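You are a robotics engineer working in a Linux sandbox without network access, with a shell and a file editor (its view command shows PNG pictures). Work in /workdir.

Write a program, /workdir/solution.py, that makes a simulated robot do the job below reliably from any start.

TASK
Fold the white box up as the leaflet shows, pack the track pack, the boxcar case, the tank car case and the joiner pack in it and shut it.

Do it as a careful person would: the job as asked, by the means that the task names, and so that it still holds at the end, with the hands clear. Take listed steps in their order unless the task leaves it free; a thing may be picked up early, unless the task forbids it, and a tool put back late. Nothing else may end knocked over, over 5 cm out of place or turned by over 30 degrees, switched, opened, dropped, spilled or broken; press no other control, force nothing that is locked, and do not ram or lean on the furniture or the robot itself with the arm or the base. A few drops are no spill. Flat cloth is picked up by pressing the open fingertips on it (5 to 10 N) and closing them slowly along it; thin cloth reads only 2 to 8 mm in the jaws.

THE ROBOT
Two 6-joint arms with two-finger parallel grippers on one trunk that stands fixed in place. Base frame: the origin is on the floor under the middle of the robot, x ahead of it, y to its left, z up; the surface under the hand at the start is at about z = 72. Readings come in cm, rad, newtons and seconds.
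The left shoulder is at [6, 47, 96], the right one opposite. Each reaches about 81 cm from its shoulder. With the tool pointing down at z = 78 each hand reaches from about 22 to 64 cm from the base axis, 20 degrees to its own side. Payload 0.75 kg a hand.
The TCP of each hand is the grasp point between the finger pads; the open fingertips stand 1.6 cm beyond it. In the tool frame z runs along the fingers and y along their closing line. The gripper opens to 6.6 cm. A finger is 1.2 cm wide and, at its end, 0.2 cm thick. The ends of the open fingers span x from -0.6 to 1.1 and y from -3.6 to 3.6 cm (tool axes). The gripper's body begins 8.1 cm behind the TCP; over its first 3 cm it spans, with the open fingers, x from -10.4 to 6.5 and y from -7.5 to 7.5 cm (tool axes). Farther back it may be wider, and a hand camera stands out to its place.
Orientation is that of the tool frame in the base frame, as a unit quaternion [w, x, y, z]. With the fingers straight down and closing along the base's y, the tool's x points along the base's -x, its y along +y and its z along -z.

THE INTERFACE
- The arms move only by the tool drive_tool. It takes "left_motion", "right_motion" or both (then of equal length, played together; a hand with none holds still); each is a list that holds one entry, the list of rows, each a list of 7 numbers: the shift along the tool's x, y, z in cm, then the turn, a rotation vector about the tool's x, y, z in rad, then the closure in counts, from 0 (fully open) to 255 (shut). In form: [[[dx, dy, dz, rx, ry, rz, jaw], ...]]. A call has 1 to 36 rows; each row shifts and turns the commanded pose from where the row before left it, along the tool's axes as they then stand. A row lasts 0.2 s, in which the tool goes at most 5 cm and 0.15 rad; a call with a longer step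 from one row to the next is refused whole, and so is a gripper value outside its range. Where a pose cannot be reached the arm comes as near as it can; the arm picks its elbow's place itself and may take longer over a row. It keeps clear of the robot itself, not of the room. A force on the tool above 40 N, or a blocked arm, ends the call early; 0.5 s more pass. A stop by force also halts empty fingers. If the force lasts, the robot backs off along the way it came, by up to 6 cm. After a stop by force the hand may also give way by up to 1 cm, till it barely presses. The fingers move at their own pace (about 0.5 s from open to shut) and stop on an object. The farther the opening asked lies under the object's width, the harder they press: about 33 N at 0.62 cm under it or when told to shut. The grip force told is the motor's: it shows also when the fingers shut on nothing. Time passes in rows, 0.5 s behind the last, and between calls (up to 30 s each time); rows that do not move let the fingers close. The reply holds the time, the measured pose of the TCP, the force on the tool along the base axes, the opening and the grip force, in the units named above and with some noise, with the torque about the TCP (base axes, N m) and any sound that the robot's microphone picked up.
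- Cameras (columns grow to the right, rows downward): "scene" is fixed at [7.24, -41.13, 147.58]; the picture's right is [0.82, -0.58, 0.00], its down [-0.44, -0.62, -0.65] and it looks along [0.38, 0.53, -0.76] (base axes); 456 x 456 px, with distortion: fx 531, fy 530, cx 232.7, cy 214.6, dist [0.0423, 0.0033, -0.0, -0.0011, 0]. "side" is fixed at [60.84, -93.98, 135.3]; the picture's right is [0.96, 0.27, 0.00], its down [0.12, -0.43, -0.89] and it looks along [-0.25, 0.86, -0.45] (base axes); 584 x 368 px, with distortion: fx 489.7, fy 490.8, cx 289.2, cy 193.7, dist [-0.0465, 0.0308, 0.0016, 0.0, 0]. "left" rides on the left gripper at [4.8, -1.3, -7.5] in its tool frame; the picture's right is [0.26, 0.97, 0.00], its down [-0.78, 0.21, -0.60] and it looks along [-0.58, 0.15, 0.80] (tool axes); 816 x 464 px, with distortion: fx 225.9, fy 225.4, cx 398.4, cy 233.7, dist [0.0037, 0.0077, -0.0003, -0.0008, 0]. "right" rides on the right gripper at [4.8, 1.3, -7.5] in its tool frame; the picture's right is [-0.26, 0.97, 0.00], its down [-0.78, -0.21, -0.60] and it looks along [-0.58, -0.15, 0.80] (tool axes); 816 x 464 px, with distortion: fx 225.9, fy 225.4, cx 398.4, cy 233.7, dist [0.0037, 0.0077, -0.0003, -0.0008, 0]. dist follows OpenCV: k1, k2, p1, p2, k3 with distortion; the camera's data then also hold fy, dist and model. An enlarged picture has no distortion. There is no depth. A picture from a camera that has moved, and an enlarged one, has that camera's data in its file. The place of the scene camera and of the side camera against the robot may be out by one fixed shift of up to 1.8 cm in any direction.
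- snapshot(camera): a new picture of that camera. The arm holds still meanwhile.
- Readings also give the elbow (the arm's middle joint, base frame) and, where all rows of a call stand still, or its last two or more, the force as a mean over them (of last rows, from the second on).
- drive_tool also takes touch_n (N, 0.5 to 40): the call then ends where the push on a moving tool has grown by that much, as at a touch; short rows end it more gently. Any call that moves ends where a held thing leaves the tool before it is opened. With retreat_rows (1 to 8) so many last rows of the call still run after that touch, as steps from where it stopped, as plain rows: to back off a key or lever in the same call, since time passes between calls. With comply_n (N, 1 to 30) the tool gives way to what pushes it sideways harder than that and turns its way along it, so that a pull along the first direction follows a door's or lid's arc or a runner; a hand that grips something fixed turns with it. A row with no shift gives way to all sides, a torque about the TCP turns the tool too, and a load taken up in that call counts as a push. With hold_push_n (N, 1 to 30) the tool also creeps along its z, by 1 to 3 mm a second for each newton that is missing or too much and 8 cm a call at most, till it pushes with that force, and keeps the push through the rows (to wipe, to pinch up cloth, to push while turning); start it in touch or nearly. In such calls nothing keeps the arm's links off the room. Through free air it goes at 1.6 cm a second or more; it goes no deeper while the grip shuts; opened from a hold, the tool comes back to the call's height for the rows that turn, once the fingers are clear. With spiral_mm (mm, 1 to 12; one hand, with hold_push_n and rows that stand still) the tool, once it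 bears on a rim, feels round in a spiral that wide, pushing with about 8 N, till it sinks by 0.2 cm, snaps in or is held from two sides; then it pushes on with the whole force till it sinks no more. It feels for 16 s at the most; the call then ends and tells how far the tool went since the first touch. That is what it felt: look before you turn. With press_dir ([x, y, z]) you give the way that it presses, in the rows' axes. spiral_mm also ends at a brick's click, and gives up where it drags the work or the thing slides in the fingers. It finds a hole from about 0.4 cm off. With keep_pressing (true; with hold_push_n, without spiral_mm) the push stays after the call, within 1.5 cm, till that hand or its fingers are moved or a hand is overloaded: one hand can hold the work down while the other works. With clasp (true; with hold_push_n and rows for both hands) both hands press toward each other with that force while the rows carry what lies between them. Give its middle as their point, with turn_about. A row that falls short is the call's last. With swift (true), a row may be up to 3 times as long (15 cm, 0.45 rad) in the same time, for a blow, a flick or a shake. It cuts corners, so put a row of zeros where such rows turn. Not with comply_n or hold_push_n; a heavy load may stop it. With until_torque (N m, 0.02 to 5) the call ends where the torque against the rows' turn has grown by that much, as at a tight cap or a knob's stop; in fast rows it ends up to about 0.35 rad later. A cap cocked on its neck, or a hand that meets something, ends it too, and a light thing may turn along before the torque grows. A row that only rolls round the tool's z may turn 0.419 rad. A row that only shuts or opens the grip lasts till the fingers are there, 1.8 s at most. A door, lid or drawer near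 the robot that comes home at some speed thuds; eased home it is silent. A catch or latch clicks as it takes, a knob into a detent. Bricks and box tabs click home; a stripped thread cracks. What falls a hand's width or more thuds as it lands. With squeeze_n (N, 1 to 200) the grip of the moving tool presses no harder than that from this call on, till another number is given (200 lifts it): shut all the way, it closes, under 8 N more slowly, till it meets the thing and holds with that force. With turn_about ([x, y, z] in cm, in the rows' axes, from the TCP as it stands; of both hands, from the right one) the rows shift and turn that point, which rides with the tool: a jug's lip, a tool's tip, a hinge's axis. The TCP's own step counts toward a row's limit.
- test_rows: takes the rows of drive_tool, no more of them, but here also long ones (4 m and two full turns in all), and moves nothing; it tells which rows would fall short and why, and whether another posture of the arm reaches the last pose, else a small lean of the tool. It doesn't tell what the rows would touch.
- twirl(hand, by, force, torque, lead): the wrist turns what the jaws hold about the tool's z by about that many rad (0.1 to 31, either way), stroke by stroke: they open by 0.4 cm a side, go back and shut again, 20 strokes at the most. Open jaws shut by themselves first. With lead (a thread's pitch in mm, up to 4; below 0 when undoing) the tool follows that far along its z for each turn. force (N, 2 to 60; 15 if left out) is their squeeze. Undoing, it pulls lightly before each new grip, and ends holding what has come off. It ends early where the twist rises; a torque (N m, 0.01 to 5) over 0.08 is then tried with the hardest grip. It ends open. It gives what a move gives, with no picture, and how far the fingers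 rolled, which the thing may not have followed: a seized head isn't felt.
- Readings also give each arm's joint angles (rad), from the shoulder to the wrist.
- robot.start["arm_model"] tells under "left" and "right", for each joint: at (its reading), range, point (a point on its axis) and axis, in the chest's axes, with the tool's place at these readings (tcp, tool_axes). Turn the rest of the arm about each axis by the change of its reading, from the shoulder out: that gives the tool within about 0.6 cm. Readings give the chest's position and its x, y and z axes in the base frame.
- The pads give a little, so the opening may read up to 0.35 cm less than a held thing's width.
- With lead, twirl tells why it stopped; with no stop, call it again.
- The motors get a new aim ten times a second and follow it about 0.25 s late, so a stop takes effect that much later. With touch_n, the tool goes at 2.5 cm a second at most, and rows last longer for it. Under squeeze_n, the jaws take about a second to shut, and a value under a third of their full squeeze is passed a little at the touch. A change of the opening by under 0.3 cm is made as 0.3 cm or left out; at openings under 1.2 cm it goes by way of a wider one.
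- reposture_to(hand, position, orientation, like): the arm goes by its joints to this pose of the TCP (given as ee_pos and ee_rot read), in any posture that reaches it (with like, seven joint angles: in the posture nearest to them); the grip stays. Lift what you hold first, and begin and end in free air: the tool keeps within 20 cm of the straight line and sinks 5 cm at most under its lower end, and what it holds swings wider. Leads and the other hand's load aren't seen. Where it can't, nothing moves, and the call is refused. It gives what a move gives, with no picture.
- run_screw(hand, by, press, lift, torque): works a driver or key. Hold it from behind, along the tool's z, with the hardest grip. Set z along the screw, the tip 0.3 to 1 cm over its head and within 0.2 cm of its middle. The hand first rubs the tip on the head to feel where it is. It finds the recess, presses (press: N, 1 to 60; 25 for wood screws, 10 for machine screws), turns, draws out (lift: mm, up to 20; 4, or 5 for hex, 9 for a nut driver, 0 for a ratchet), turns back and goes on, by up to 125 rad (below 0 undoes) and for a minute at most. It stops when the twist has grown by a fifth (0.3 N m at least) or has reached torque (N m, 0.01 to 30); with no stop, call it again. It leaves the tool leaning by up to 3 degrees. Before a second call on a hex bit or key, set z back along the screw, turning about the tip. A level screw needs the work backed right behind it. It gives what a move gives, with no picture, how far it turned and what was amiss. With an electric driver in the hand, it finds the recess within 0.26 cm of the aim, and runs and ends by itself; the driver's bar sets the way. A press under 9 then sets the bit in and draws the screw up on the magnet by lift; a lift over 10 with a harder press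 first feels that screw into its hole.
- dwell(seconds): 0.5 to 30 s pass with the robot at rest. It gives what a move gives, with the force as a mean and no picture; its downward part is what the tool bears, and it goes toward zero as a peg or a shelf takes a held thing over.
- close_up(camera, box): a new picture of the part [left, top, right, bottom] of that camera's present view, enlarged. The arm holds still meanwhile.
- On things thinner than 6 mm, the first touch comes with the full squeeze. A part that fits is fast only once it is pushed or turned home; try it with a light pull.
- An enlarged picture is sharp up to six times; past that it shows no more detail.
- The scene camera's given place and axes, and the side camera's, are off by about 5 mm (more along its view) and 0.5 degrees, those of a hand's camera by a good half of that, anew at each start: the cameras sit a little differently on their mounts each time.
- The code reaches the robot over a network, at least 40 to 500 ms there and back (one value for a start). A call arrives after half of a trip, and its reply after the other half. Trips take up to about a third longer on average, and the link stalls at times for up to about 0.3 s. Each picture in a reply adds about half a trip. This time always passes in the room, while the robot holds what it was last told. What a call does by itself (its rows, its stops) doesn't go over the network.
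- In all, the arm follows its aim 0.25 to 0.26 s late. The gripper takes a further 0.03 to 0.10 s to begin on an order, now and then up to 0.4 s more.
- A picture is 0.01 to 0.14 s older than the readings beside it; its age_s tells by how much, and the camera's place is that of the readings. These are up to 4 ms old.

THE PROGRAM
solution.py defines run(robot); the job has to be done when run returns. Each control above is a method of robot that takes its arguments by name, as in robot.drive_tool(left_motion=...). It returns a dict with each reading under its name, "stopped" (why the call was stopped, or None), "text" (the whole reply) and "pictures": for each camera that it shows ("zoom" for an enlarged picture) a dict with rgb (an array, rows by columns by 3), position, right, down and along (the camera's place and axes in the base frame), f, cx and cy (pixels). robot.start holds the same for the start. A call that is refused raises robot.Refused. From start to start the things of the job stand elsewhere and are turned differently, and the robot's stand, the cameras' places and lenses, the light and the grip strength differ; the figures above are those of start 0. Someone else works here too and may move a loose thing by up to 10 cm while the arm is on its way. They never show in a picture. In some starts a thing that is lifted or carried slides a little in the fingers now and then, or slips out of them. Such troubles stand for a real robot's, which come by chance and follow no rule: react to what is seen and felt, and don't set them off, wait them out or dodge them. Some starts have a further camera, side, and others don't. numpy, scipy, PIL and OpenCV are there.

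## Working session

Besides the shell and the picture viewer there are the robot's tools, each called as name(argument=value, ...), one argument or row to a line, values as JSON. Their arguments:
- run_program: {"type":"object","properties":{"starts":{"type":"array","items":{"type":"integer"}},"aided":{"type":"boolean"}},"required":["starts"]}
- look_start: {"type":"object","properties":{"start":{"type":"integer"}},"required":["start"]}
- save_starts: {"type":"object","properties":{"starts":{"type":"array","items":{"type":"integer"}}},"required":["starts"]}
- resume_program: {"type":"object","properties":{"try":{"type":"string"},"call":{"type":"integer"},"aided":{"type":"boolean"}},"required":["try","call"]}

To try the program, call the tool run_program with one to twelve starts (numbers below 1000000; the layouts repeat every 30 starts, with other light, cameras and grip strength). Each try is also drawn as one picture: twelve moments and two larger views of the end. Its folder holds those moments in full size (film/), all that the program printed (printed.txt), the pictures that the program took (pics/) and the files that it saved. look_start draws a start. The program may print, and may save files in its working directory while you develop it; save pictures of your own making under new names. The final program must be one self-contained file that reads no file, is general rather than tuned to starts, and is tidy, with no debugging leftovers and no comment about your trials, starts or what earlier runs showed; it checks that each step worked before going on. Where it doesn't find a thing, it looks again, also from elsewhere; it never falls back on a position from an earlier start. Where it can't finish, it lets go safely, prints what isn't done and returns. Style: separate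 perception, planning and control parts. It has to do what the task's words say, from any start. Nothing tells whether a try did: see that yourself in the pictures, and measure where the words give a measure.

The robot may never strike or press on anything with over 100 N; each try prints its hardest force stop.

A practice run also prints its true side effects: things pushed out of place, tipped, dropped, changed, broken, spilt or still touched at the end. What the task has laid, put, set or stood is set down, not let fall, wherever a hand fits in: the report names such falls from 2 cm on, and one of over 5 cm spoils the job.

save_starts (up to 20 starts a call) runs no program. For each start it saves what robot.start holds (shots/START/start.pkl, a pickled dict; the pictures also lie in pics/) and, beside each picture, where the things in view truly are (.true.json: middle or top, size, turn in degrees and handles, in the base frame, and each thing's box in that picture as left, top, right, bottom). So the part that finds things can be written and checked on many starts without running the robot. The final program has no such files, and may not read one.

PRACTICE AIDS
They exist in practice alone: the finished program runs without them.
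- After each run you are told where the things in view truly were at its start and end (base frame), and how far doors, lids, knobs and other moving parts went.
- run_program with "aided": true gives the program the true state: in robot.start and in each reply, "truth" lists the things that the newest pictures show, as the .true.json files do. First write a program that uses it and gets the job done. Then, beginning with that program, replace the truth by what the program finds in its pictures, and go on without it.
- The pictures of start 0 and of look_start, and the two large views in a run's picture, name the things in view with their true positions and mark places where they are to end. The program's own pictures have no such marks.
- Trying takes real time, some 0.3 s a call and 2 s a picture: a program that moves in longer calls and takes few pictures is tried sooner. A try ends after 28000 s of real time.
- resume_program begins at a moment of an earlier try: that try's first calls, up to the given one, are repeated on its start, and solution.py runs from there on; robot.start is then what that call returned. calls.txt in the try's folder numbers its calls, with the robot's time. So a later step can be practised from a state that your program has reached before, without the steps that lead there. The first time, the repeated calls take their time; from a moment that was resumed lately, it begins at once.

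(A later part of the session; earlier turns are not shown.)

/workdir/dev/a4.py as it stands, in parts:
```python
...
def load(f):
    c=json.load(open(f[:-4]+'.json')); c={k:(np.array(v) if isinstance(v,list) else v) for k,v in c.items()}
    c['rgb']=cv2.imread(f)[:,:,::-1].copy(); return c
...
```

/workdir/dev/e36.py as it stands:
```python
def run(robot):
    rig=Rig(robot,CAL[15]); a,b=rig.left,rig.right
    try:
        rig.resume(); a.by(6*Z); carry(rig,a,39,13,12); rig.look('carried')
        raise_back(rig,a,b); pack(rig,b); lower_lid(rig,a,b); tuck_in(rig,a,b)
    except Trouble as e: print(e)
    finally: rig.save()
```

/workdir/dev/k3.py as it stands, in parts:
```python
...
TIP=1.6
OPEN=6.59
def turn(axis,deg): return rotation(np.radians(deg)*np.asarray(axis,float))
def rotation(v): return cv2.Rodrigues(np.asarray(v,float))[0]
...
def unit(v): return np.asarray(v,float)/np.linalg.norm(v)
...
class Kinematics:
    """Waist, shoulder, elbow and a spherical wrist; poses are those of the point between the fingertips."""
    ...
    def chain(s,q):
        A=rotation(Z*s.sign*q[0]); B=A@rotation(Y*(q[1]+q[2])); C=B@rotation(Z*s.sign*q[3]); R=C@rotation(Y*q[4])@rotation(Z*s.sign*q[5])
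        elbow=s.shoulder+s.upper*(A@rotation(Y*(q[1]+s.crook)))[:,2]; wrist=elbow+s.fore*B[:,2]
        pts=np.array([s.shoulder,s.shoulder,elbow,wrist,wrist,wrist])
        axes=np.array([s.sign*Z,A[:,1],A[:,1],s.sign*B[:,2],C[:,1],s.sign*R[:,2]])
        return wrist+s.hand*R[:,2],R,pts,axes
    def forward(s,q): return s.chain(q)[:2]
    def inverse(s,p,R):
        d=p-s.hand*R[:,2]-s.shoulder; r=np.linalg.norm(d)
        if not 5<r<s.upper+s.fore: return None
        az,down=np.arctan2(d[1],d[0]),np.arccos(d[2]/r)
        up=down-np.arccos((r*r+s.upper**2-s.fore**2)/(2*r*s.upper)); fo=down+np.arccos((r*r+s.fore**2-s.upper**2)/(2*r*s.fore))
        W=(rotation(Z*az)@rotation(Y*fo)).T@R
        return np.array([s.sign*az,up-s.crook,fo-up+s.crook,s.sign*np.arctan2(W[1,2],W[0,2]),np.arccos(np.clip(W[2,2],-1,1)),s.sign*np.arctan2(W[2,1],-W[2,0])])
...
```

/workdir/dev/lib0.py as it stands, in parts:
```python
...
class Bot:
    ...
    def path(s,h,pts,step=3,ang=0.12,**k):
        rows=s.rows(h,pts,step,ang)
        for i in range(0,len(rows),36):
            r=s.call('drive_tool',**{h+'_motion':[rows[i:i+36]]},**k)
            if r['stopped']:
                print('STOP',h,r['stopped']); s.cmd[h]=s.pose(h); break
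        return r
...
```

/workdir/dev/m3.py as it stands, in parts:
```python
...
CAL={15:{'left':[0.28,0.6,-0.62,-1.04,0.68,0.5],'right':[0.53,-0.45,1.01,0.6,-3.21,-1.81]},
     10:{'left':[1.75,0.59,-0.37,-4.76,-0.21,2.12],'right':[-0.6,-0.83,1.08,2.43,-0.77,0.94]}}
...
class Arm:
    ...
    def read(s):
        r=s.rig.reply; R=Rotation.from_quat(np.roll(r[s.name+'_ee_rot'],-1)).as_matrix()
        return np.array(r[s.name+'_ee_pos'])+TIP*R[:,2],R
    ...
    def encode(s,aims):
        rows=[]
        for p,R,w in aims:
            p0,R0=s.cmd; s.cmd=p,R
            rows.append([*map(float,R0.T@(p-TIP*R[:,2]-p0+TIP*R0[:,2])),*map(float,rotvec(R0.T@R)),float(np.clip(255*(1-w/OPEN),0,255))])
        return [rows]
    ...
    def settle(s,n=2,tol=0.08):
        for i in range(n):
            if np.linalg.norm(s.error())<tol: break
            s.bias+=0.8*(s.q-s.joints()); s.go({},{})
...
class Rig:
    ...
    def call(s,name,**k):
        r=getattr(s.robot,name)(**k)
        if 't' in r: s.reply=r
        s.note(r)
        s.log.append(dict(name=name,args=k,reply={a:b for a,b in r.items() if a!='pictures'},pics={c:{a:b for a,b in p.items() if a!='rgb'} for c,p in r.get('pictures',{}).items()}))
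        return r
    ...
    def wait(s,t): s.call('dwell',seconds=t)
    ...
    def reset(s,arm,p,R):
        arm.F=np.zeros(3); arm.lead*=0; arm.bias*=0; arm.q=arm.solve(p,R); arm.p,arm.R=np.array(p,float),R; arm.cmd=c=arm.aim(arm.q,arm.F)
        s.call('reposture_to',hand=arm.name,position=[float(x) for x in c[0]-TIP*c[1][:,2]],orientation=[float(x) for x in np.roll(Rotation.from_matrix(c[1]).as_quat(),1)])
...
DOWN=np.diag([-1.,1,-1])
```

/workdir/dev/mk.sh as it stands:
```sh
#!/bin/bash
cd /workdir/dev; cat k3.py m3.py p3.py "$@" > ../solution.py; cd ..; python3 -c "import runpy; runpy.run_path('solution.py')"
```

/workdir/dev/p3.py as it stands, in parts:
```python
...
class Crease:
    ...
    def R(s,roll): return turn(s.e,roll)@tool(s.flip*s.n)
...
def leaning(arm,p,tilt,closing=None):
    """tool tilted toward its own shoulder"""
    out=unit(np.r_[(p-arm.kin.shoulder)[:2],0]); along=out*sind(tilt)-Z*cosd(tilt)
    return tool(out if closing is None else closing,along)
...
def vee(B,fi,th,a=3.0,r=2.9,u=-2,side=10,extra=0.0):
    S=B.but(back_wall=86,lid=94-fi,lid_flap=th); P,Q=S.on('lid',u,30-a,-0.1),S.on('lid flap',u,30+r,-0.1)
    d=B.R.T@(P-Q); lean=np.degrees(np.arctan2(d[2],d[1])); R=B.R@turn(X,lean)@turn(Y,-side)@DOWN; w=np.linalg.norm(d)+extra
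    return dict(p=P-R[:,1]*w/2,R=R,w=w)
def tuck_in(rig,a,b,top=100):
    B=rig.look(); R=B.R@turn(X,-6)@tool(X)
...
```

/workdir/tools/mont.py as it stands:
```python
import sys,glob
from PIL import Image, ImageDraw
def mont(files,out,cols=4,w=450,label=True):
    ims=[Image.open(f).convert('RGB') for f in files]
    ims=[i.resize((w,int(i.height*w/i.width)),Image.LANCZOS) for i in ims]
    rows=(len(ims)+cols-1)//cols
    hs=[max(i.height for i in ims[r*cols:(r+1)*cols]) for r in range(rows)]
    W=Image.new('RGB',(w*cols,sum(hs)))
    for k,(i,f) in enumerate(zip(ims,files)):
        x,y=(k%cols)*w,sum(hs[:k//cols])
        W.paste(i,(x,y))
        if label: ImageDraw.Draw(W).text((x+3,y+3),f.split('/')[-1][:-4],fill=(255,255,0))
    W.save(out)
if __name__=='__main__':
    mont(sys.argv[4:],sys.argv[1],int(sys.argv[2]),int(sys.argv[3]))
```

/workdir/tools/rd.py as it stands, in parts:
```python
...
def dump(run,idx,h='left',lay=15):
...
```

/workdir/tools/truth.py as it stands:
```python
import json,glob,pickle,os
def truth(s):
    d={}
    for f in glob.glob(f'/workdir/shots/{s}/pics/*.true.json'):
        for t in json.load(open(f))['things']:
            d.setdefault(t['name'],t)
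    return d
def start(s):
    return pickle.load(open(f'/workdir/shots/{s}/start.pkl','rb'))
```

```bash
cd /workdir; sed -i 's/carry(rig,a,39,13,12)/carry(rig,a,38,6,-15)/' dev/e36.py; dev/mk.sh e36.py && python3 tools/mock.py 15 "{'back wall':{'now':26},'right side':{'now':90},'white box':{'centre':[38,6,72.1],'yaw':-15}}" | cut -c1-200 | grep -v "None, None"
```

```text
  LOOK carried [38, 6, 72.1] -15 0 {'bw': 26, 'rs': 90} #15
joiner pack w 0.0 at [ 17.43 -21.     1.6 ] -84.0 0
tank car case w 0.0 at [  3.8  -23.83   1.6 ] -82.0 0
boxcar case w 0.0 at [ -3.07 -25.25   1.6 ] -75.0 0
track pack w 0.0 at [ 10.66 -22.4    1.5 ] -76.0 0
touch r [-2.75 -7.86  4.13] off [-0.75  0.79  0.63] [ 1.1 -0.1  0.8] F [0.0, -0.2, 1.0] w 0.0 0.1 #146
stop l [-1.97  9.89  3.02] off [ 0.03 -0.01  0.02] [-0. -0.  0.] F [-0.4, -0.2, -0.2] w 6.59 0.0 #146
touch r [-2.75 -7.86  4.13] off [-0.75  0.79  0.63] [ 1.1 -0.1  0.8] F [0.0, -0.2, 1.0] w 0.0 0.1 #150
stop l [-1.97  9.89  3.02] off [ 0.03 -0.01  0.02] [-0. -0.  0.] F [-0.4, -0.2, -0.2] w 6.59 0.0 #150
right hand cannot reach [34.9   2.14 88.63] None
mock time 240.30000000000018
```

```bash
cd /workdir; python3 - <<'E'
s=open('/workdir/dev/p3.py').read()
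s=s.replace("""    return dict(p=P-R[:,1]*w/2,R=R,w=w)
def tuck_in""","""    if fi>14:
        if th==52: g=vee(B,14,th); return dict(g,p=Q+g['R'][:,1]*g['w']/2)
    return dict(p=P-R[:,1]*w/2,R=R,w=w)
def tuck_in""")
open('/workdir/dev/p3.py','w').write(s)
E
dev/mk.sh e36.py && python3 tools/mock.py 15 "{'back wall':{'now':26},'right side':{'now':90},'white box':{'centre':[38,6,72.1],'yaw':-15}}" | cut -c1-200 | grep -v "None, None" | tail -8
```

```text
touch r [-2.75 -7.86  4.13] off [-0.75  0.79  0.63] [ 1.1 -0.1  0.8] F [0.0, -0.2, 1.0] w 0.0 0.1 #150
stop l [-1.97  9.89  3.02] off [ 0.03 -0.01  0.02] [-0. -0.  0.] F [-0.4, -0.2, -0.2] w 6.59 0.0 #150
    r [-2.   -6.34  8.08] off [0.   0.01 0.05] [ 0.1 -0.  -0. ] F [0.0, -0.2, 1.0] w 4.95 0.1 #166
    r [-2.   -5.72  9.18] off [0.   0.02 0.05] [-0.1 -0.2  0.6] F [0.0, -0.2, 1.0] w 4.49 0.1 #170
    r [-2.   -5.37  9.03] off [-0.    0.01  0.03] [-0.1 -0.3  0.5] F [0.0, -0.2, 1.0] w 3.95 0.1 #174
    r [-2.   -5.62  7.97] off [-0.   -0.01 -0.04] [-0.1 -0.   0.1] F [0.0, -0.2, 1.0] w 3.95 0.1 #179
    r [-2.   -5.83  6.94] off [-0.   -0.01 -0.05] [-0.  0.  0.] F [0.0, -0.2, 1.0] w 4.02 0.1 #185
mock time 300.3000000000002
```

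resume_program(
  try="050_start15",
  call=500,
  aided=true,
)

```text
start 15: the program ran to its end; ended at 1060 s after 151 calls; force stops 1, the hardest at 41 N; side effects: swap box lid is still touched; swap box flap is still touched; picture: runs/054_start15/film.png
truly, at the start (base frame, cm): white box middle [36.1, 13.2, 72.1], turned 12.0 degrees; track pack middle [42.5, -18.4, 73.5], turned -91.0 degrees; white box inside top [36.1, 13.4, 72.2], turned 12.0 degrees; boxcar case middle [28.5, -17.6, 73.6], turned -90.0 degrees; tank car case middle [35.5, -18.0, 73.6], turned -97.0 degrees; joiner pack middle [49.4, -18.8, 73.6], turned -99.0 degrees; packing board middle [39.0, -18.2, 72.3], turned -93.0 degrees; white box front wall middle [38.4, 2.4, 72.1], turned to -0.0 degrees (shut 90.0, open 0.0); white box left side middle [24.6, 10.9, 72.1], turned to -0.0 degrees (shut 90.0, open 0.0); white box wall top middle [38.9, -0.4, 72.1], turned to -0.0 degrees (shut 90.0, open 0.0); white box left front ear middle [26.9, 0.0, 72.1], turned to -0.0 degrees (shut 90.0, open 0.0); white box back wall middle [33.8, 24.1, 72.1], turned to -0.0 degrees (shut 90.0, open 0.0); white box right side middle [47.6, 15.6, 72.1], turned to -0.0 degrees (shut 90.0, open 0.0); white box inner wall middle [39.5, -3.1, 72.1], turned to 0.0 degrees (shut 90.0, open 0.0); white box left back ear middle [22.4, 21.6, 72.1], turned to 0.0 degrees (shut 90.0, open 0.0); white box right front ear middle [49.8, 4.7, 72.1], turned to -0.0 degrees (shut 90.0, open 0.0)
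truly, at the end (base frame, cm): white box middle [32.9, -4.3, 72.1], turned -8.0 degrees; track pack middle [28.3, -3.2, 73.1], turned -97.0 degrees; white box inside top [32.9, -4.1, 72.2], turned -8.0 degrees; boxcar case middle [34.4, -6.8, 73.2], turned -100.0 degrees; tank car case middle [35.2, -18.9, 73.6], turned -95.0 degrees; joiner pack middle [35.7, -0.4, 74.8], turned 92.0 degrees; white box lid middle [35.0, 10.4, 80.1], turned to 81.8 degrees (shut 90.0, open 0.0); white box right lid wing middle [43.1, 7.2, 80.8], turned to 99.3 degrees (shut 90.0, open 0.0); white box back wall middle [34.5, 6.7, 72.1], turned to -0.0 degrees (shut 90.0, open 0.0); white box right back ear middle [40.3, 2.8, 74.6], turned to 94.0 degrees (shut 90.0, open 0.0); white box lid flap middle [34.9, 9.4, 87.7], turned to 108.2 degrees (shut 90.0, open 0.0); white box wall top middle [31.7, -12.4, 77.3], turned to 96.3 degrees (shut 90.0, open 0.0); white box left lid wing middle [26.4, 9.7, 80.8], turned to 99.0 degrees (shut 90.0, open 0.0); white box left back ear middle [27.8, 4.7, 74.7], turned to 91.9 degrees (shut 90.0, open 0.0); white box inner wall middle [31.7, -12.1, 74.7], turned to 82.9 degrees (shut 90.0, open 0.0); white box front wall middle [31.7, -12.7, 74.7], turned to 89.5 degrees (shut 90.0, open 0.0)
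truly, parts that move: white box front wall turns from 90 (shut) to 0 (open) degrees: -0 at the start, -0 to 90.6 on the way, 89.5 at the end; white box left side turns from 90 (shut) to 0 (open) degrees: -0 at the start, -0 to 90.4 on the way, 89.8 at the end; white box wall top turns from 90 (shut) to 0 (open) degrees: -0 at the start, -0 to 96.3 on the way, 96.3 at the end; white box left front ear turns from 90 (shut) to 0 (open) degrees: -0 at the start, -0 to 90.4 on the way, 90.4 at the end; white box back wall turns from 90 (shut) to 0 (open) degrees: -0 at the start, -1 to 90.5 on the way, -0 at the end; white box right side turns from 90 (shut) to 0 (open) degrees: -0 at the start, -0 to 90.7 on the way, 90.5 at the end; white box inner wall turns from 90 (shut) to 0 (open) degrees: 0 at the start, 0 to 89.6 on the way, 82.9 at the end; white box left back ear turns from 90 (shut) to 0 (open) degrees: 0 at the start, 0 to 109.7 on the way, 91.9 at the end
  LOOK carried [38.3, 5.9, 72.1] -15.0 0 {'rs': 90.5, 'rbe': 93.2, 'rfe': 89.6, 'wt': 89.9, 'iw': 89.3, 'fw': 89.5, 'lbe': 90.5, 'ls': 90.2, 'rlw': 99.1} #16
back up [38.7, 5.5, 72.1] -18.0 0 [36.8, 8.2, 53.6, 98.9, 99.1] #39
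joiner pack w 1.9 at [2.12 4.16 2.8 ] 88.0 90
STOP stopped in row 2 (right hand): the force on the tool passed its limit at 41 N (the readings are from after the stop); th #65
tank car case w 2.38 at [  6.17 -20.29   1.6 ] -78.0 0
boxcar case w 3.71 at [-0.46 -2.46  1.2 ] -91.0 0
track pack w 3.11 at [-4.69  0.31  1.1 ] -89.0 0
lid 46 [37.4, 5.1, 72.1] -21.0 0 [90.5, 41.1, 53.5, 98.9, 99.1] #126
away [37.4, 4.9, 72.1] -20.0 0 [90.5, 40.7, 53.5, 98.9, 99.1] #129
lid 84 [37.4, 4.9, 72.1] -20.0 0 [90.5, 78.4, 53.5, 98.9, 99.1] #131
released [37.4, 4.9, 72.1] -20.0 0 [81.1, 51.8, 53.5, 98.8, 99.0] #134
backstop [36.7, 1.5, 72.1] -19.0 0 [12.1, 93.2, 91.8, 100.3, 100.0] #142
touch r [-1.76 -8.08  4.53] off [0.24 0.57 1.03] [ 1.4 -0.7 -0.4] F [-4.1, -8.8, 18.1] w 0.0 24.0 #146
stop l [-1.73  9.76  3.03] off [ 0.27 -0.14  0.03] [-0.2 -0.2  0.3] F [3.3, 0.3, 5.0] w 6.6 0.1 #146
seated [36.7, 1.5, 72.1] -19.0 0 [10.9, 94.4, None, 101.5, 100.3] #149
touch r [-2.34 -4.6   4.53] off [0.25 0.57 1.03] [ 1.4 -0.7 -0.4] F [-4.1, -8.8, 18.1] w 0.0 24.0 #150
stop l [-2.   13.23  3.03] off [ 0.27 -0.15  0.03] [-0.2 -0.2  0.3] F [3.3, 0.3, 5.0] w 6.6 0.1 #150
wrist wraps
```

```bash
cd /workdir; P=runs/054_start15/pics; ls $P/*scene.png | tr '\n' ' ' | sed 's#runs/054_start15/pics/##g'; python3 tools/mont.py pics/t.png 4 330 $(ls $P/*scene.png | sed -n '8,9p;11p;15,19p')
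```

```text
552_scene.png 556_scene.png 568_scene.png 569_scene.png 581_scene.png 590_scene.png 592_scene.png 610_scene.png 611_scene.png 629_scene.png 630_scene.png 648_scene.png 649_scene.png 667_scene.png 668_scene.png 678_scene.png 681_scene.png 683_scene.png 686_scene.png 687_scene.png 694_scene.png 699_scene.png 702_scene.png 
```

View /workdir/pics/t.png

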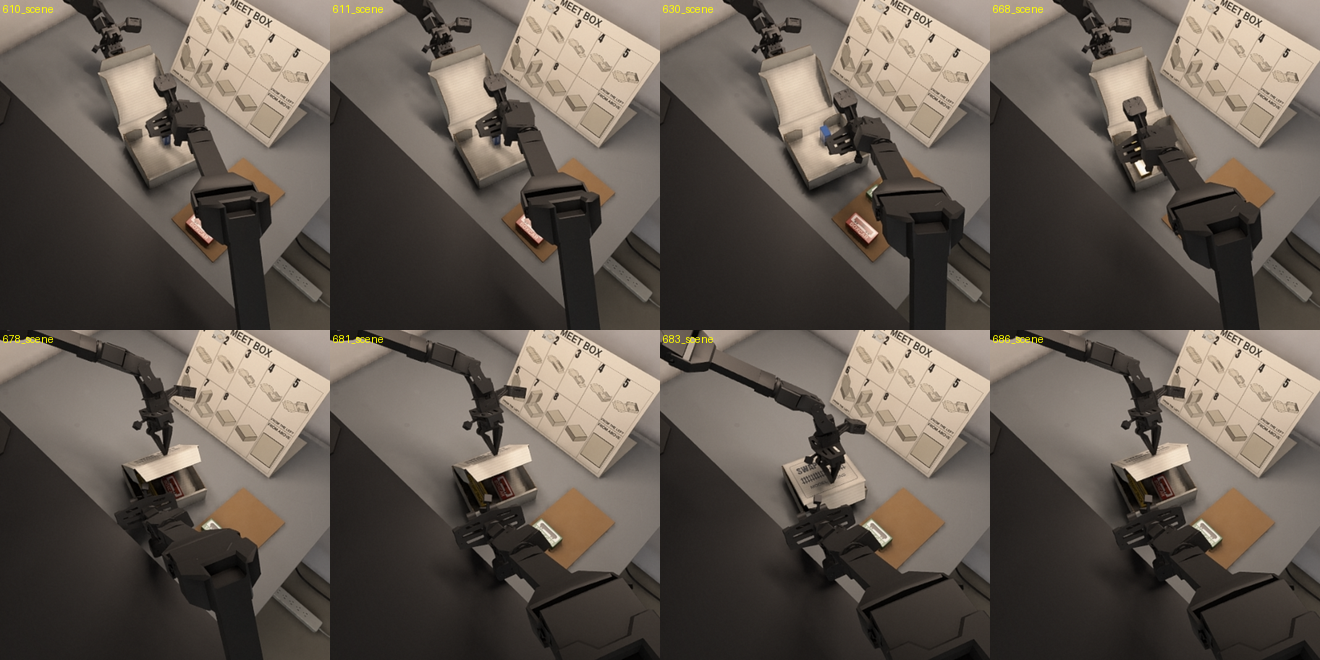

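```bash
cd /workdir; cat > /tmp/t.py <<'E'
import sys,pickle; sys.path.insert(0,'/workdir/tools')
from truth import start
exec(open('/workdir/dev/k3.py').read()); exec(open('/workdir/dev/m3.py').read())
K=Kinematics(start(15)['arm_model']['right'],np.array([0,0,96.]))
L=pickle.load(open('/workdir/runs/054_start15/log.pkl','rb'))
for i in list(range(39,58))+list(range(60,70)):
    r=L[i]['reply']
    if 't' not in r: print(i,[(t['name'],t['centre'],t['yaw']) for t in r['truth'] if t['name'] in('joiner pack','tank car case')]); continue
    q=np.array(r['right_joint angles'])[K.JOINTS]+np.radians(CAL[15]['right']); p,R=K.forward(q)
    print(i,p,'y',R[:,1],'z',R[:,2],'w',r['right_grip_width'],r['right_finger_force'],r['right_force'],(r['stopped'] or '')[:30])
E
python3 /tmp/t.py
```

```text
39 [('tank car case', [35.5, -18.0, 73.6], -97.0), ('joiner pack', [49.4, -18.8, 73.6], -99.0)]
40 [ 49.33 -18.88  77.27] y [ 0.16  0.99 -0.  ] z [ 0.49 -0.08 -0.87] w 6.34 0.0 [1.0, 0.7, 3.1] 
41 [ 49.29 -18.91  77.12] y [ 0.16  0.99 -0.  ] z [ 0.49 -0.08 -0.87] w 6.34 0.1 [-0.7, -0.6, 1.9] 
42 [ 49.26 -18.95  77.1 ] y [ 0.16  0.99 -0.  ] z [ 0.49 -0.08 -0.87] w 6.34 0.1 [-2.1, -2.0, 2.3] 
43 [ 49.63 -18.26  73.78] y [0.16 0.99 0.01] z [ 0.5  -0.07 -0.86] w 6.6 0.1 [-4.3, -4.0, 3.8] 
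44 [ 49.76 -18.35  73.76] y [0.16 0.99 0.01] z [ 0.5  -0.07 -0.86] w 6.6 0.0 [1.1, 2.3, 2.1] 
45 [ 49.64 -18.73  73.45] y [0.16 0.99 0.  ] z [ 0.5  -0.08 -0.86] w 6.6 0.0 [1.7, 1.9, 3.2] 
46 [ 49.45 -18.93  73.23] y [ 0.16  0.99 -0.  ] z [ 0.49 -0.08 -0.87] w 1.9 18.4 [-0.2, 0.5, 1.8] 
47 [44.73  2.1  78.53] y [-0.8   0.6   0.01] z [ 0.24  0.32 -0.92] w 1.9 18.1 [-8.6, -10.7, 1.5] 
48 [41.94  8.18 79.38] y [-0.95  0.31  0.  ] z [ 0.15  0.46 -0.87] w 1.9 17.7 [-7.1, -9.0, 2.0] 
49 [42.04  8.32 79.51] y [-0.95  0.31  0.  ] z [ 0.15  0.47 -0.87] w 1.9 18.1 [-7.3, -10.6, 0.9] 
50 [42.19  8.6  79.95] y [-0.95  0.31 -0.  ] z [ 0.15  0.47 -0.87] w 1.9 18.0 [-6.3, -8.9, 2.4] 
51 [42.09  8.74 73.69] y [-0.95  0.31  0.  ] z [ 0.16  0.48 -0.86] w 1.9 18.2 [-8.9, -10.7, 4.3] 
52 [42.11  8.67 73.6 ] y [-0.95  0.31 -0.  ] z [ 0.16  0.48 -0.87] w 1.9 18.5 [-8.9, -11.6, 3.2] 
53 [42.11  8.67 73.6 ] y [-0.95  0.31 -0.  ] z [ 0.16  0.48 -0.87] w 1.9 18.5 [-6.7, -9.6, 3.2] 
54 [42.03  8.65 72.8 ] y [-0.95  0.31 -0.  ] z [ 0.15  0.47 -0.87] w 1.9 18.5 [-9.8, -12.3, 3.6] 
55 [41.94  8.56 72.77] y [-0.95  0.3   0.  ] z [ 0.15  0.47 -0.87] w 2.69 0.0 [-6.7, -8.5, 0.9] 
56 [42.14  8.33 79.15] y [-0.95  0.31  0.  ] z [ 0.15  0.46 -0.88] w 2.69 0.1 [-0.7, -0.9, -4.0] 
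57 [('tank car case', [35.5, -18.0, 73.6], -97.0), ('joiner pack', [41.9, 8.8, 74.8], 70.0)]
60 [ 35.16 -18.08  76.89] y [-0.99  0.12  0.  ] z [ 0.06  0.49 -0.87] w 5.39 0.1 [1.6, 1.5, 4.1] 
61 [ 35.09 -18.33  76.8 ] y [-0.99  0.12  0.01] z [ 0.05  0.49 -0.87] w 5.39 0.0 [-2.0, -0.5, -1.1] 
62 [ 35.09 -18.36  76.83] y [-0.99  0.12  0.01] z [ 0.05  0.49 -0.87] w 5.39 0.0 [-3.7, -0.4, -1.1] 
63 [ 36.31 -17.39  75.06] y [-0.99  0.12 -0.02] z [ 0.08  0.52 -0.85] w 5.24 0.0 [-15.9, -14.0, 27.9] 
64 [ 36.43 -17.24  75.11] y [-0.99  0.11 -0.02] z [ 0.08  0.53 -0.85] w 5.38 0.2 [-1.1, -1.6, 1.9] stopped in row 2 (right hand):
65 [ 36.59 -17.15  75.32] y [-0.99  0.12 -0.03] z [ 0.09  0.53 -0.84] w 2.38 0.0 [3.0, 2.7, -4.3] 
66 [42.39 -0.96 80.78] y [-0.96  0.27 -0.  ] z [ 0.14  0.48 -0.86] w 0.0 10.3 [-7.2, -8.7, 0.9] 
67 [42.77  1.55 80.75] y [-0.95  0.31 -0.01] z [ 0.17  0.48 -0.86] w 0.0 10.3 [-6.7, -9.4, 2.4] 
68 [42.47  1.73 80.12] y [-0.95  0.31 -0.  ] z [ 0.16  0.47 -0.87] w 0.0 10.1 [-7.6, -9.4, 2.2] 
69 [42.39  1.85 80.07] y [-0.95  0.31  0.  ] z [ 0.16  0.48 -0.86] w 0.0 10.0 [-4.6, -6.1, 2.2] 
```

```bash
cd /workdir; cat > /tmp/t.py <<'E'
import sys,pickle; sys.path.insert(0,'/workdir/tools')
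from truth import start
exec(open('/workdir/dev/k3.py').read()); exec(open('/workdir/dev/m3.py').read())
K=Kinematics(start(15)['arm_model']['right'],np.array([0,0,96.]))
print(K.upper,K.fore,K.hand,K.crook,K.shoulder)
L=pickle.load(open('/workdir/runs/054_start15/log.pkl','rb'))
for i in list(range(40,47))+list(range(60,65)):
    r=L[i]['reply']; R=Rotation.from_quat(np.roll(r['right_ee_rot'],-1)).as_matrix(); p=np.array(r['right_ee_pos'])+TIP*R[:,2]
    q=np.array(r['right_joint angles'])[K.JOINTS]; qi=K.inverse(p,R)
    rows=np.array(L[i]['args']['right_motion'][0])
    print(i,p,K.forward(q)[0]-p,np.round(1000*(qi-q)),K.forward(qi+np.radians(CAL[15]['right']))[0],len(rows),rows[:,:3].sum(0),q)
E
python3 /tmp/t.py
```

```text
30.589627326922443 29.996881504583104 21.574826657570775 0.19605873011094133 [  6. -47.  96.]
40 [ 49.83 -20.09  77.44] [-0.02 -0.02 -0.03] [-0. -1.  1. -3. -2.  3.] [ 49.36 -18.85  77.3 ] 22 [-15.14 -12.77  13.13] [ 0.73  0.64  1.68 -0.77  0.66  1.51]
41 [ 49.8  -20.13  77.29] [-0.03 -0.03 -0.03] [ 0. -0. -1. -3. -0.  2.] [ 49.32 -18.89  77.15] 2 [-0.04  0.05 -0.02] [ 0.73  0.64  1.68 -0.77  0.66  1.51]
42 [ 49.77 -20.18  77.26] [-0.03 -0.01 -0.01] [-0. -0.  0. -2. -2.  1.] [ 49.29 -18.94  77.12] 2 [-0.12  0.07 -0.12] [ 0.73  0.64  1.68 -0.76  0.66  1.52]
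43 [ 50.19 -19.55  73.92] [0.02 0.04 0.03] [ 0.  0.  1. -3.  0.  2.] [ 49.61 -18.3   73.76] 4 [1.29 0.71 3.22] [ 0.73  0.73  1.66 -0.85  0.61  1.62]
44 [ 50.39 -19.62  73.9 ] [-0.04  0.02  0.02] [-1.  1. -0. -1. -1.  0.] [ 49.8  -18.37  73.74] 2 [ 0.23 -0.41  0.24] [ 0.73  0.73  1.66 -0.86  0.6   1.63]
45 [ 50.23 -19.97  73.66] [ 0.01 -0.01 -0.04] [-0. -1.  1.  0. -1.  3.] [ 49.63 -18.72  73.49] 2 [ 0.36 -0.38  0.14] [ 0.73  0.74  1.67 -0.87  0.6   1.64]
46 [ 50.04 -20.15  73.41] [-0.01 -0.03 -0.01] [ 1.  0. -0. -2. -0.  3.] [ 49.46 -18.9   73.23] 3 [-0.  0. -0.] [ 0.73  0.74  1.67 -0.86  0.6   1.63]
60 [ 34.85 -17.64  77.18] [-0.05 -0.02 -0.05] [-0. -1. -1. -1.  1.  1.] [ 35.2  -18.06  76.94] 3 [ 0. -0.  0.] [ 0.57  0.42  2.15  1.1   0.49 -1.84]
61 [ 34.77 -17.89  77.06] [-0.04 -0.04 -0.03] [ 0.  0. -1.  1.  0.  0.] [ 35.13 -18.29  76.83] 2 [-0.2  -0.21 -0.26] [ 0.57  0.42  2.15  1.08  0.5  -1.82]
62 [ 34.75 -17.94  77.06] [-0.02 -0.03 -0.  ] [-0.  1. -1.  2.  1. -3.] [ 35.11 -18.33  76.83] 2 [-0.42 -0.23 -0.24] [ 0.56  0.42  2.15  1.07  0.5  -1.81]
63 [ 36.1  -16.76  75.45] [-0.04 -0.04 -0.05] [ 1. -1. -0.  2. -1. -1.] [ 36.35 -17.35  75.11] 4 [ 1.08 -0.9   3.36] [ 0.56  0.5   2.12  1.29  0.48 -2.05]
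64 [ 36.15 -16.6   75.44] [ 0.04 -0.04  0.02] [ 1.  1.  0.  4.  1. -1.] [ 36.39 -17.2   75.09] 2 [1.23 0.56 0.9 ] [ 0.56  0.5   2.12  1.31  0.48 -2.08]
```

```bash
cd /workdir; cat > dev/a14.py <<'E'
import sys,pickle; sys.path.insert(0,'/workdir/tools')
from truth import start
exec(open('/workdir/dev/k3.py').read())
def data(run,n):
    K={h:Kinematics(start(n)['arm_model'][h],np.array([0,0,96.])) for h in('left','right')}
    L=pickle.load(open(f'/workdir/runs/{run}/log.pkl','rb')); cmd={}; out={'left':[],'right':[]}; last={}
    def rd(r,h): return np.array(r[h+'_ee_pos']),Rotation.from_quat(np.roll(r[h+'_ee_rot'],-1)).as_matrix()
    ik=lambda h,c:K[h].inverse(c[0]+TIP*c[1][:,2],c[1])
    for i,l in enumerate(L):
        r,a=l['reply'],l['args']
        if 't' not in r: continue
        if l['name']=='reposture_to': cmd[a['hand']]=np.array(a['position']),Rotation.from_quat(np.roll(a['orientation'],-1)).as_matrix()
        for h in out:
            q=np.array(r[h+'_joint angles'])[Kinematics.JOINTS]
            if h+'_motion' in a and h in cmd:
                p,R=cmd[h]; qs=[ik(h,cmd[h])]
                for row in a[h+'_motion'][0]: p,R=p+R@row[:3],R@rotation(row[3:6]); qs.append(ik(h,(p,R)))
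                cmd[h]=p,R
                if not r['stopped'] and all(x is not None for x in qs): 
                    qm=ik(h,rd(r,h))
                    if qm is not None: out[h].append(dict(i=i,qs=np.array(qs),q=qm,q0=last.get(h),z=rd(r,h)[0][2],F=r[h+'_force'],g=r[h+'_finger_force'],K=K[h]))
            if r['stopped']: cmd[h]=rd(r,h)
            last[h]=ik(h,rd(r,h))
    return out
def sag(K,q):
    p,R,pts,axes=K.chain(q); up,fore,z=unit(pts[2]-pts[1]),unit(pts[3]-pts[2]),R[:,2]
    masses=np.array([0*z,18*up+6*fore+3*z,11*fore+z,7*z,6*z,0*z]); return (np.cross(masses,-Z)*axes).sum(1)*1e-3
if __name__=='__main__':
    D=data('054_start15',15)
    for h in('right',):
        for d in D[h][:60]:
            if d['z']>76 and d['q0'] is not None:
                still=int((np.abs(d['qs']-d['qs'][-1]).max(1)<1e-5).sum()-1)
                print(d['i'],len(d['qs'])-1,still,'moved',np.round(1000*(d['q']-d['q0'])).astype(int),'res',np.round(1000*(d['q']-d['qs'][-1]-sag(d['K'],d['q']))).astype(int))
E
python3 dev/a14.py
```

```text
21 31 3 moved [ 462  725 -581 -498 -164  968] res [ -3 -11  -8   3  -1  -2]
22 2 1 moved [ 1  3 -4  0  3 -5] res [ -3  -7 -11   4  -1  -3]
23 2 1 moved [ 0 -1  4 -1 -1  1] res [-4 -4 -8  3 -3 -3]
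24 5 0 moved [  1  79   3 -26 -76  46] res [ -3 -13  -4   4   2  -9]
25 2 1 moved [ 0  1  5 -4 -6  7] res [ -3 -17   1   0  -2  -7]
26 2 1 moved [ 0  3 -2  0  1  2] res [ -3 -17   4  -3  -4  -4]
27 2 2 moved [ 1  0  1 -3  1  0] res [ -2 -17   4  -6  -3  -4]
29 8 2 moved [ -17 -144  335 -221 -396  361] res [  7  13 -13   2   6  -6]
31 11 0 moved [  15  143 -335  223  401 -340] res [ -4 -15  13  -6  -8   9]
35 2 2 moved [0 0 0 0 0 0] res [ -3 -10   2  -1  -1   3]
36 2 0 moved [  52 -108   16   27  106   -2] res [  1  18 -14  -6  -3  14]
40 22 3 moved [-459 -135  414 -265 -499 -227] res [  2 -13  -6   1   0  -5]
41 2 1 moved [ 0  4 -1  0  2 -2] res [  2 -10  -5  -1   0  -6]
42 2 1 moved [-1  0  1  3  1  1] res [ 2 -7 -3  1  0 -5]
47 36 0 moved [  161   134  -546   876   180 -1639] res [ -2 -10   5 -11   2  15]
48 11 2 moved [  44   78 -150  208   12 -412] res [ -2 -12   7  -1  -2   0]
49 2 1 moved [ 0  1 -7  0 -1 -1] res [ -4 -10  11  -2   1  -4]
50 2 1 moved [  2   0 -12  -1   1   3] res [-3 -8  3 -3  5 -5]
56 4 0 moved [   0 -118    6  -50  118   65] res [-1 23  0 -7  1  2]
59 36 0 moved [ -366  -545  1198   882  -304 -1431] res [  8  -8  -3   8  -4 -10]
60 3 3 moved [ 0  3  2 12 -1 -7] res [  7  -5  -1  20  -5 -16]
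61 2 1 moved [ -3   1   0 -22   4  15] res [  7   1   5  15  -7 -19]
62 2 1 moved [-2  1 -2 -6  6  9] res [  5   8  10   9  -5 -16]
63 4 0 moved [  -4   78  -27  223  -24 -241] res [  1 -36  11  -2  12   1]
65 3 2 moved [-2 -4 -2  0 -1  1] res [-2 -4 -2  0 -1  1]
66 36 0 moved [ 249  190 -680 -881  138 1311] res [ -8 -23   3  -5  -1   2]
67 7 2 moved [  39   54 -103  -92   12  150] res [ -8 -26   9  -4  -2  -3]
68 2 1 moved [ 6 13 -5 -5 -2 11] res [ -6 -24   4 -14  -3   9]
69 2 1 moved [  0   1   0  14  -2 -11] res [ -5 -24   0  -9  -5   8]
75 4 0 moved [   0 -127   21  -79  127  102] res [ -1  10  -6 -16   4   8]
78 33 3 moved [ -167  -445   974   925  -184 -1396] res [  9 -22  -5  11 -11   1]
79 2 1 moved [ -8   8   0 -16  15   1] res [  5 -23  -1   7  -8  -1]
80 2 1 moved [ 1  4 -1 -7 -1  7] res [  4 -21   2  -1 -10   3]
85 36 0 moved [  219   158  -713 -1144   113  1636] res [ -8 -21   2 -12   0   7]
86 8 2 moved [  43   75 -137 -123    8  204] res [ -5 -19  -2 -22   2  16]
87 2 1 moved [  0   0   0  32 -16 -17] res [ -6 -13  -4 -15   1  14]
88 2 1 moved [  2   0  -1 -10   3  11] res [ -5  -7  -6 -25   6  26]
```

```bash
cd /workdir
cat > dev/e37.py <<'E'
def run(robot):
    rig=Rig(robot,CAL[15]); out=[]
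    for x,y,z,tilt in((32,22,84,20),(50,15,82,30),(42,38,86,0)):
        for a,s in((rig.left,1),(rig.right,-1)):
            p=np.array([x,s*y,z]); rig.reset(a,p,leaning(a,p,tilt)@turn(Z,90 if leaning(a,p,tilt)[2,1]>=0 else 90)@turn(Z,0)) if 0 else rig.reset(a,p,turn(Y,-tilt)@DOWN)
        q0={h:a.kin.inverse(*a.cmd) for h,a in rig.arms.items()}
        for d in[0.03,0.06,'w',0.05,0.04,0.03,0.02,0.01,0,-0.01,'w',0,0.01,0.02,0.03,0.04,0.05,-0.1,'w']:
            if d=='w': rig.wait(6)
            else:
                dq=d*np.array([1,-1,1,1,1,1.]); rig.call('drive_tool',**{h+'_motion':a.encode([(*a.kin.forward(q0[h]+last+(dq-last)*t),OPEN) for t in((0.33,0.66,1,1) if abs(dq-last).max()>0.02 else (1,1))]) for h,a in rig.arms.items() for last in[globals().get('LAST',0*dq)]}); last=globals()['LAST']=dq
            out.append((d,{h:(q0[h]+last,np.array(rig.reply[h+'_joint angles'])[Kinematics.JOINTS]) for h in q0}))
        globals()['LAST']=np.zeros(6)
    pickle.dump(out,open('id.pkl','wb'))
E
dev/mk.sh e37.py && python3 tools/mock.py 15 | tail -3
```

```text
mock time 100.80000000000003
```

run_program(
  starts=[15,6,22],
  aided=false,
)

```text
start 15: the program ran to its end; ended at 119 s after 63 calls; force stops 0; side effects: none; picture: runs/055_start15/film.png
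truly, at the start (base frame, cm): white box middle [36.1, 13.2, 72.1], turned 12.0 degrees; track pack middle [42.5, -18.4, 73.5], turned -91.0 degrees; white box inside top [36.1, 13.4, 72.2], turned 12.0 degrees; boxcar case middle [28.5, -17.6, 73.6], turned -90.0 degrees; tank car case middle [35.5, -18.0, 73.6], turned -97.0 degrees; joiner pack middle [49.4, -18.8, 73.6], turned -99.0 degrees; packing board middle [39.0, -18.2, 72.3], turned -93.0 degrees; white box front wall middle [38.4, 2.4, 72.1], turned to -0.0 degrees (shut 90.0, open 0.0); white box left side middle [24.6, 10.9, 72.1], turned to -0.0 degrees (shut 90.0, open 0.0); white box wall top middle [38.9, -0.4, 72.1], turned to -0.0 degrees (shut 90.0, open 0.0); white box left front ear middle [26.9, 0.0, 72.1], turned to -0.0 degrees (shut 90.0, open 0.0); white box back wall middle [33.8, 24.1, 72.1], turned to -0.0 degrees (shut 90.0, open 0.0); white box right side middle [47.6, 15.6, 72.1], turned to -0.0 degrees (shut 90.0, open 0.0); white box inner wall middle [39.5, -3.1, 72.1], turned to 0.0 degrees (shut 90.0, open 0.0); white box left back ear middle [22.4, 21.6, 72.1], turned to 0.0 degrees (shut 90.0, open 0.0); white box right front ear middle [49.8, 4.7, 72.1], turned to -0.0 degrees (shut 90.0, open 0.0)
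truly, at the end (base frame, cm): white box middle [36.1, 13.2, 72.1], turned 12.0 degrees; track pack middle [42.5, -18.4, 73.5], turned -91.0 degrees; white box inside top [36.1, 13.4, 72.2], turned 12.0 degrees; boxcar case middle [28.5, -17.6, 73.6], turned -90.0 degrees; tank car case middle [35.5, -18.0, 73.6], turned -97.0 degrees; joiner pack middle [49.4, -18.8, 73.6], turned -99.0 degrees; white box right lid wing middle [42.2, 37.1, 72.1], turned to 0.0 degrees (shut 90.0, open 0.0); white box right back ear middle [45.3, 26.4, 72.1], turned to 0.0 degrees (shut 90.0, open 0.0); white box lid middle [31.7, 34.6, 72.1], turned to 0.0 degrees (shut 90.0, open 0.0); white box lid flap middle [29.6, 44.6, 72.1], turned to 0.0 degrees (shut 90.0, open 0.0); white box back wall middle [33.8, 24.1, 72.1], turned to -0.0 degrees (shut 90.0, open 0.0); packing board middle [39.0, -18.2, 72.3], turned -93.0 degrees; white box right side middle [47.6, 15.6, 72.1], turned to -0.0 degrees (shut 90.0, open 0.0); white box left lid wing middle [21.0, 32.7, 72.1], turned to 0.0 degrees (shut 90.0, open 0.0); white box left back ear middle [22.4, 21.6, 72.1], turned to 0.0 degrees (shut 90.0, open 0.0); white box right front ear middle [49.8, 4.7, 72.1], turned to -0.0 degrees (shut 90.0, open 0.0)
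truly, parts that move: white box front wall turns from 90 (shut) to 0 (open) degrees: -0 at the start, -0 to -0 on the way, -0 at the end; white box left side turns from 90 (shut) to 0 (open) degrees: -0 at the start, -0 to -0 on the way, -0 at the end; white box wall top turns from 90 (shut) to 0 (open) degrees: -0 at the start, -0 to -0 on the way, -0 at the end; white box left front ear turns from 90 (shut) to 0 (open) degrees: -0 at the start, -0 to -0 on the way, -0 at the end; white box back wall turns from 90 (shut) to 0 (open) degrees: -0 at the start, -0 to -0 on the way, -0 at the end; white box right side turns from 90 (shut) to 0 (open) degrees: -0 at the start, -0 to -0 on the way, -0 at the end; white box inner wall turns from 90 (shut) to 0 (open) degrees: 0 at the start, 0 to 0 on the way, 0 at the end; white box left back ear turns from 90 (shut) to 0 (open) degrees: 0 at the start, 0 to 0 on the way, 0 at the end

start 6: the program ran to its end; ended at 125 s after 63 calls; force stops 0; side effects: none; picture: runs/055_start6/film.png
truly, at the start (base frame, cm): white box middle [32.6, 26.6, 72.1], turned 33.0 degrees; track pack middle [41.1, -11.0, 73.5], turned 132.0 degrees; white box inside top [32.5, 26.7, 72.2], turned 33.0 degrees; boxcar case middle [51.8, -1.9, 73.6], turned 133.0 degrees; tank car case middle [46.5, -6.4, 73.6], turned 126.0 degrees; joiner pack middle [35.8, -15.5, 73.6], turned 124.0 degrees; white box left front ear middle [28.9, 10.9, 72.1], turned to -0.0 degrees (shut 90.0, open 0.0); white box front wall middle [38.6, 17.3, 72.1], turned to -0.0 degrees (shut 90.0, open 0.0); white box wall top middle [40.2, 15.0, 72.1], turned to -0.0 degrees (shut 90.0, open 0.0); white box inner wall middle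 [41.7, 12.6, 72.1], turned to -0.0 degrees (shut 90.0, open 0.0); white box left side middle [22.8, 20.2, 72.1], turned to 0.0 degrees (shut 90.0, open 0.0); packing board middle [43.8, -8.7, 72.3], turned 130.0 degrees; white box right front ear middle [48.4, 23.6, 72.1], turned to -0.0 degrees (shut 90.0, open 0.0); white box right side middle [42.4, 33.0, 72.1], turned to -0.0 degrees (shut 90.0, open 0.0); white box left back ear middle [16.8, 29.5, 72.1], turned to 0.0 degrees (shut 90.0, open 0.0); white box back wall middle [26.5, 35.9, 72.1], turned to -0.0 degrees (shut 90.0, open 0.0)
truly, at the end (base frame, cm): white box middle [32.6, 26.6, 72.1], turned 33.0 degrees; track pack middle [41.1, -11.0, 73.5], turned 132.0 degrees; white box inside top [32.5, 26.7, 72.2], turned 33.0 degrees; boxcar case middle [51.8, -1.9, 73.6], turned 133.0 degrees; tank car case middle [46.5, -6.4, 73.6], turned 126.0 degrees; joiner pack middle [35.8, -15.5, 73.6], turned 124.0 degrees; white box right side middle [42.4, 33.0, 72.1], turned to -0.0 degrees (shut 90.0, open 0.0); white box right back ear middle [36.4, 42.2, 72.1], turned to 0.0 degrees (shut 90.0, open 0.0); swap meet box leaflet middle [66.6, 31.7, 85.3], turned -78.0 degrees; white box right front ear middle [48.4, 23.6, 72.1], turned to -0.0 degrees (shut 90.0, open 0.0); white box right lid wing middle [29.6, 51.1, 72.1], turned to 0.0 degrees (shut 90.0, open 0.0); white box back wall middle [26.5, 35.9, 72.1], turned to -0.0 degrees (shut 90.0, open 0.0); white box front wall middle [38.6, 17.3, 72.1], turned to -0.0 degrees (shut 90.0, open 0.0); white box lid middle [20.7, 44.9, 72.1], turned to -0.0 degrees (shut 90.0, open 0.0); white box wall top middle [40.2, 15.0, 72.1], turned to -0.0 degrees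 (shut 90.0, open 0.0); white box inner wall middle [41.7, 12.6, 72.1], turned to -0.0 degrees (shut 90.0, open 0.0)
truly, parts that move: white box left front ear turns from 90 (shut) to 0 (open) degrees: -0 at the start, -0 to -0 on the way, -0 at the end; white box front wall turns from 90 (shut) to 0 (open) degrees: -0 at the start, -0 to -0 on the way, -0 at the end; white box wall top turns from 90 (shut) to 0 (open) degrees: -0 at the start, -0 to -0 on the way, -0 at the end; white box inner wall turns from 90 (shut) to 0 (open) degrees: -0 at the start, -0 to -0 on the way, -0 at the end; white box left side turns from 90 (shut) to 0 (open) degrees: 0 at the start, 0 to 0 on the way, 0 at the end; white box right front ear turns from 90 (shut) to 0 (open) degrees: -0 at the start, -0 to -0 on the way, -0 at the end; white box right side turns from 90 (shut) to 0 (open) degrees: -0 at the start, -0 to -0 on the way, -0 at the end; white box left back ear turns from 90 (shut) to 0 (open) degrees: 0 at the start, 0 to 0 on the way, 0 at the end

start 22: the program ran to its end; ended at 144 s after 63 calls; force stops 0; side effects: none; picture: runs/055_start22/film.png
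truly, at the start (base frame, cm): white box middle [48.7, 25.7, 72.1], turned 20.0 degrees; track pack middle [55.2, -9.5, 73.5], turned -106.0 degrees; white box inside top [48.7, 25.8, 72.2], turned 20.0 degrees; boxcar case middle [41.9, -5.1, 73.6], turned -105.0 degrees; tank car case middle [48.5, -7.3, 73.6], turned -112.0 degrees; joiner pack middle [61.8, -11.7, 73.6], turned -114.0 degrees; white box left side middle [37.7, 21.6, 72.1], turned to 0.0 degrees (shut 90.0, open 0.0); white box left front ear middle [41.7, 11.2, 72.1], turned to -0.0 degrees (shut 90.0, open 0.0); white box left back ear middle [33.9, 31.9, 72.1], turned to 0.0 degrees (shut 90.0, open 0.0); white box front wall middle [52.6, 15.3, 72.1], turned to -0.0 degrees (shut 90.0, open 0.0); white box back wall middle [44.9, 36.0, 72.1], turned to -0.0 degrees (shut 90.0, open 0.0); white box wall top middle [53.6, 12.6, 72.1], turned to 0.0 degrees (shut 90.0, open 0.0); white box inner wall middle [54.6, 10.0, 72.1], turned to 0.0 degrees (shut 90.0, open 0.0); white box right side middle [59.7, 29.8, 72.1], turned to -0.0 degrees (shut 90.0, open 0.0); white box left lid wing middle [30.9, 42.6, 72.1], turned to 0.0 degrees (shut 90.0, open 0.0); white box lid middle [41.1, 46.1, 72.1], turned to 0.0 degrees (shut 90.0, open 0.0)
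truly, at the end (base frame, cm): white box middle [48.7, 25.7, 72.1], turned 20.0 degrees; track pack middle [55.2, -9.5, 73.5], turned -106.0 degrees; white box inside top [48.7, 25.8, 72.2], turned 20.0 degrees; boxcar case middle [41.9, -5.1, 73.6], turned -105.0 degrees; tank car case middle [48.5, -7.3, 73.6], turned -112.0 degrees; joiner pack middle [61.8, -11.7, 73.6], turned -114.0 degrees; white box back wall middle [44.9, 36.0, 72.1], turned to -0.0 degrees (shut 90.0, open 0.0); white box lid middle [41.1, 46.1, 72.1], turned to 0.0 degrees (shut 90.0, open 0.0); white box right lid wing middle [51.1, 50.2, 72.1], turned to 0.0 degrees (shut 90.0, open 0.0); white box right back ear middle [55.8, 40.1, 72.1], turned to 0.0 degrees (shut 90.0, open 0.0); white box left lid wing middle [30.9, 42.6, 72.1], turned to 0.0 degrees (shut 90.0, open 0.0); white box lid flap middle [37.5, 55.7, 72.1], turned to 0.0 degrees (shut 90.0, open 0.0); white box left back ear middle [33.9, 31.9, 72.1], turned to 0.0 degrees (shut 90.0, open 0.0); white box right side middle [59.7, 29.8, 72.1], turned to -0.0 degrees (shut 90.0, open 0.0); white box left side middle [37.7, 21.6, 72.1], turned to 0.0 degrees (shut 90.0, open 0.0); white box front wall middle [52.6, 15.3, 72.1], turned to -0.0 degrees (shut 90.0, open 0.0)
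truly, parts that move: white box left side turns from 90 (shut) to 0 (open) degrees: 0 at the start, 0 to 0 on the way, 0 at the end; white box left front ear turns from 90 (shut) to 0 (open) degrees: -0 at the start, -0 to -0 on the way, -0 at the end; white box left back ear turns from 90 (shut) to 0 (open) degrees: 0 at the start, 0 to 0 on the way, 0 at the end; white box front wall turns from 90 (shut) to 0 (open) degrees: -0 at the start, -0 to -0 on the way, -0 at the end; white box back wall turns from 90 (shut) to 0 (open) degrees: -0 at the start, -0 to -0 on the way, -0 at the end; white box wall top turns from 90 (shut) to 0 (open) degrees: 0 at the start, 0 to 0 on the way, 0 at the end; white box inner wall turns from 90 (shut) to 0 (open) degrees: 0 at the start, 0 to 0 on the way, 0 at the end; white box right side turns from 90 (shut) to 0 (open) degrees: -0 at the start, -0 to -0 on the way, -0 at the end
```

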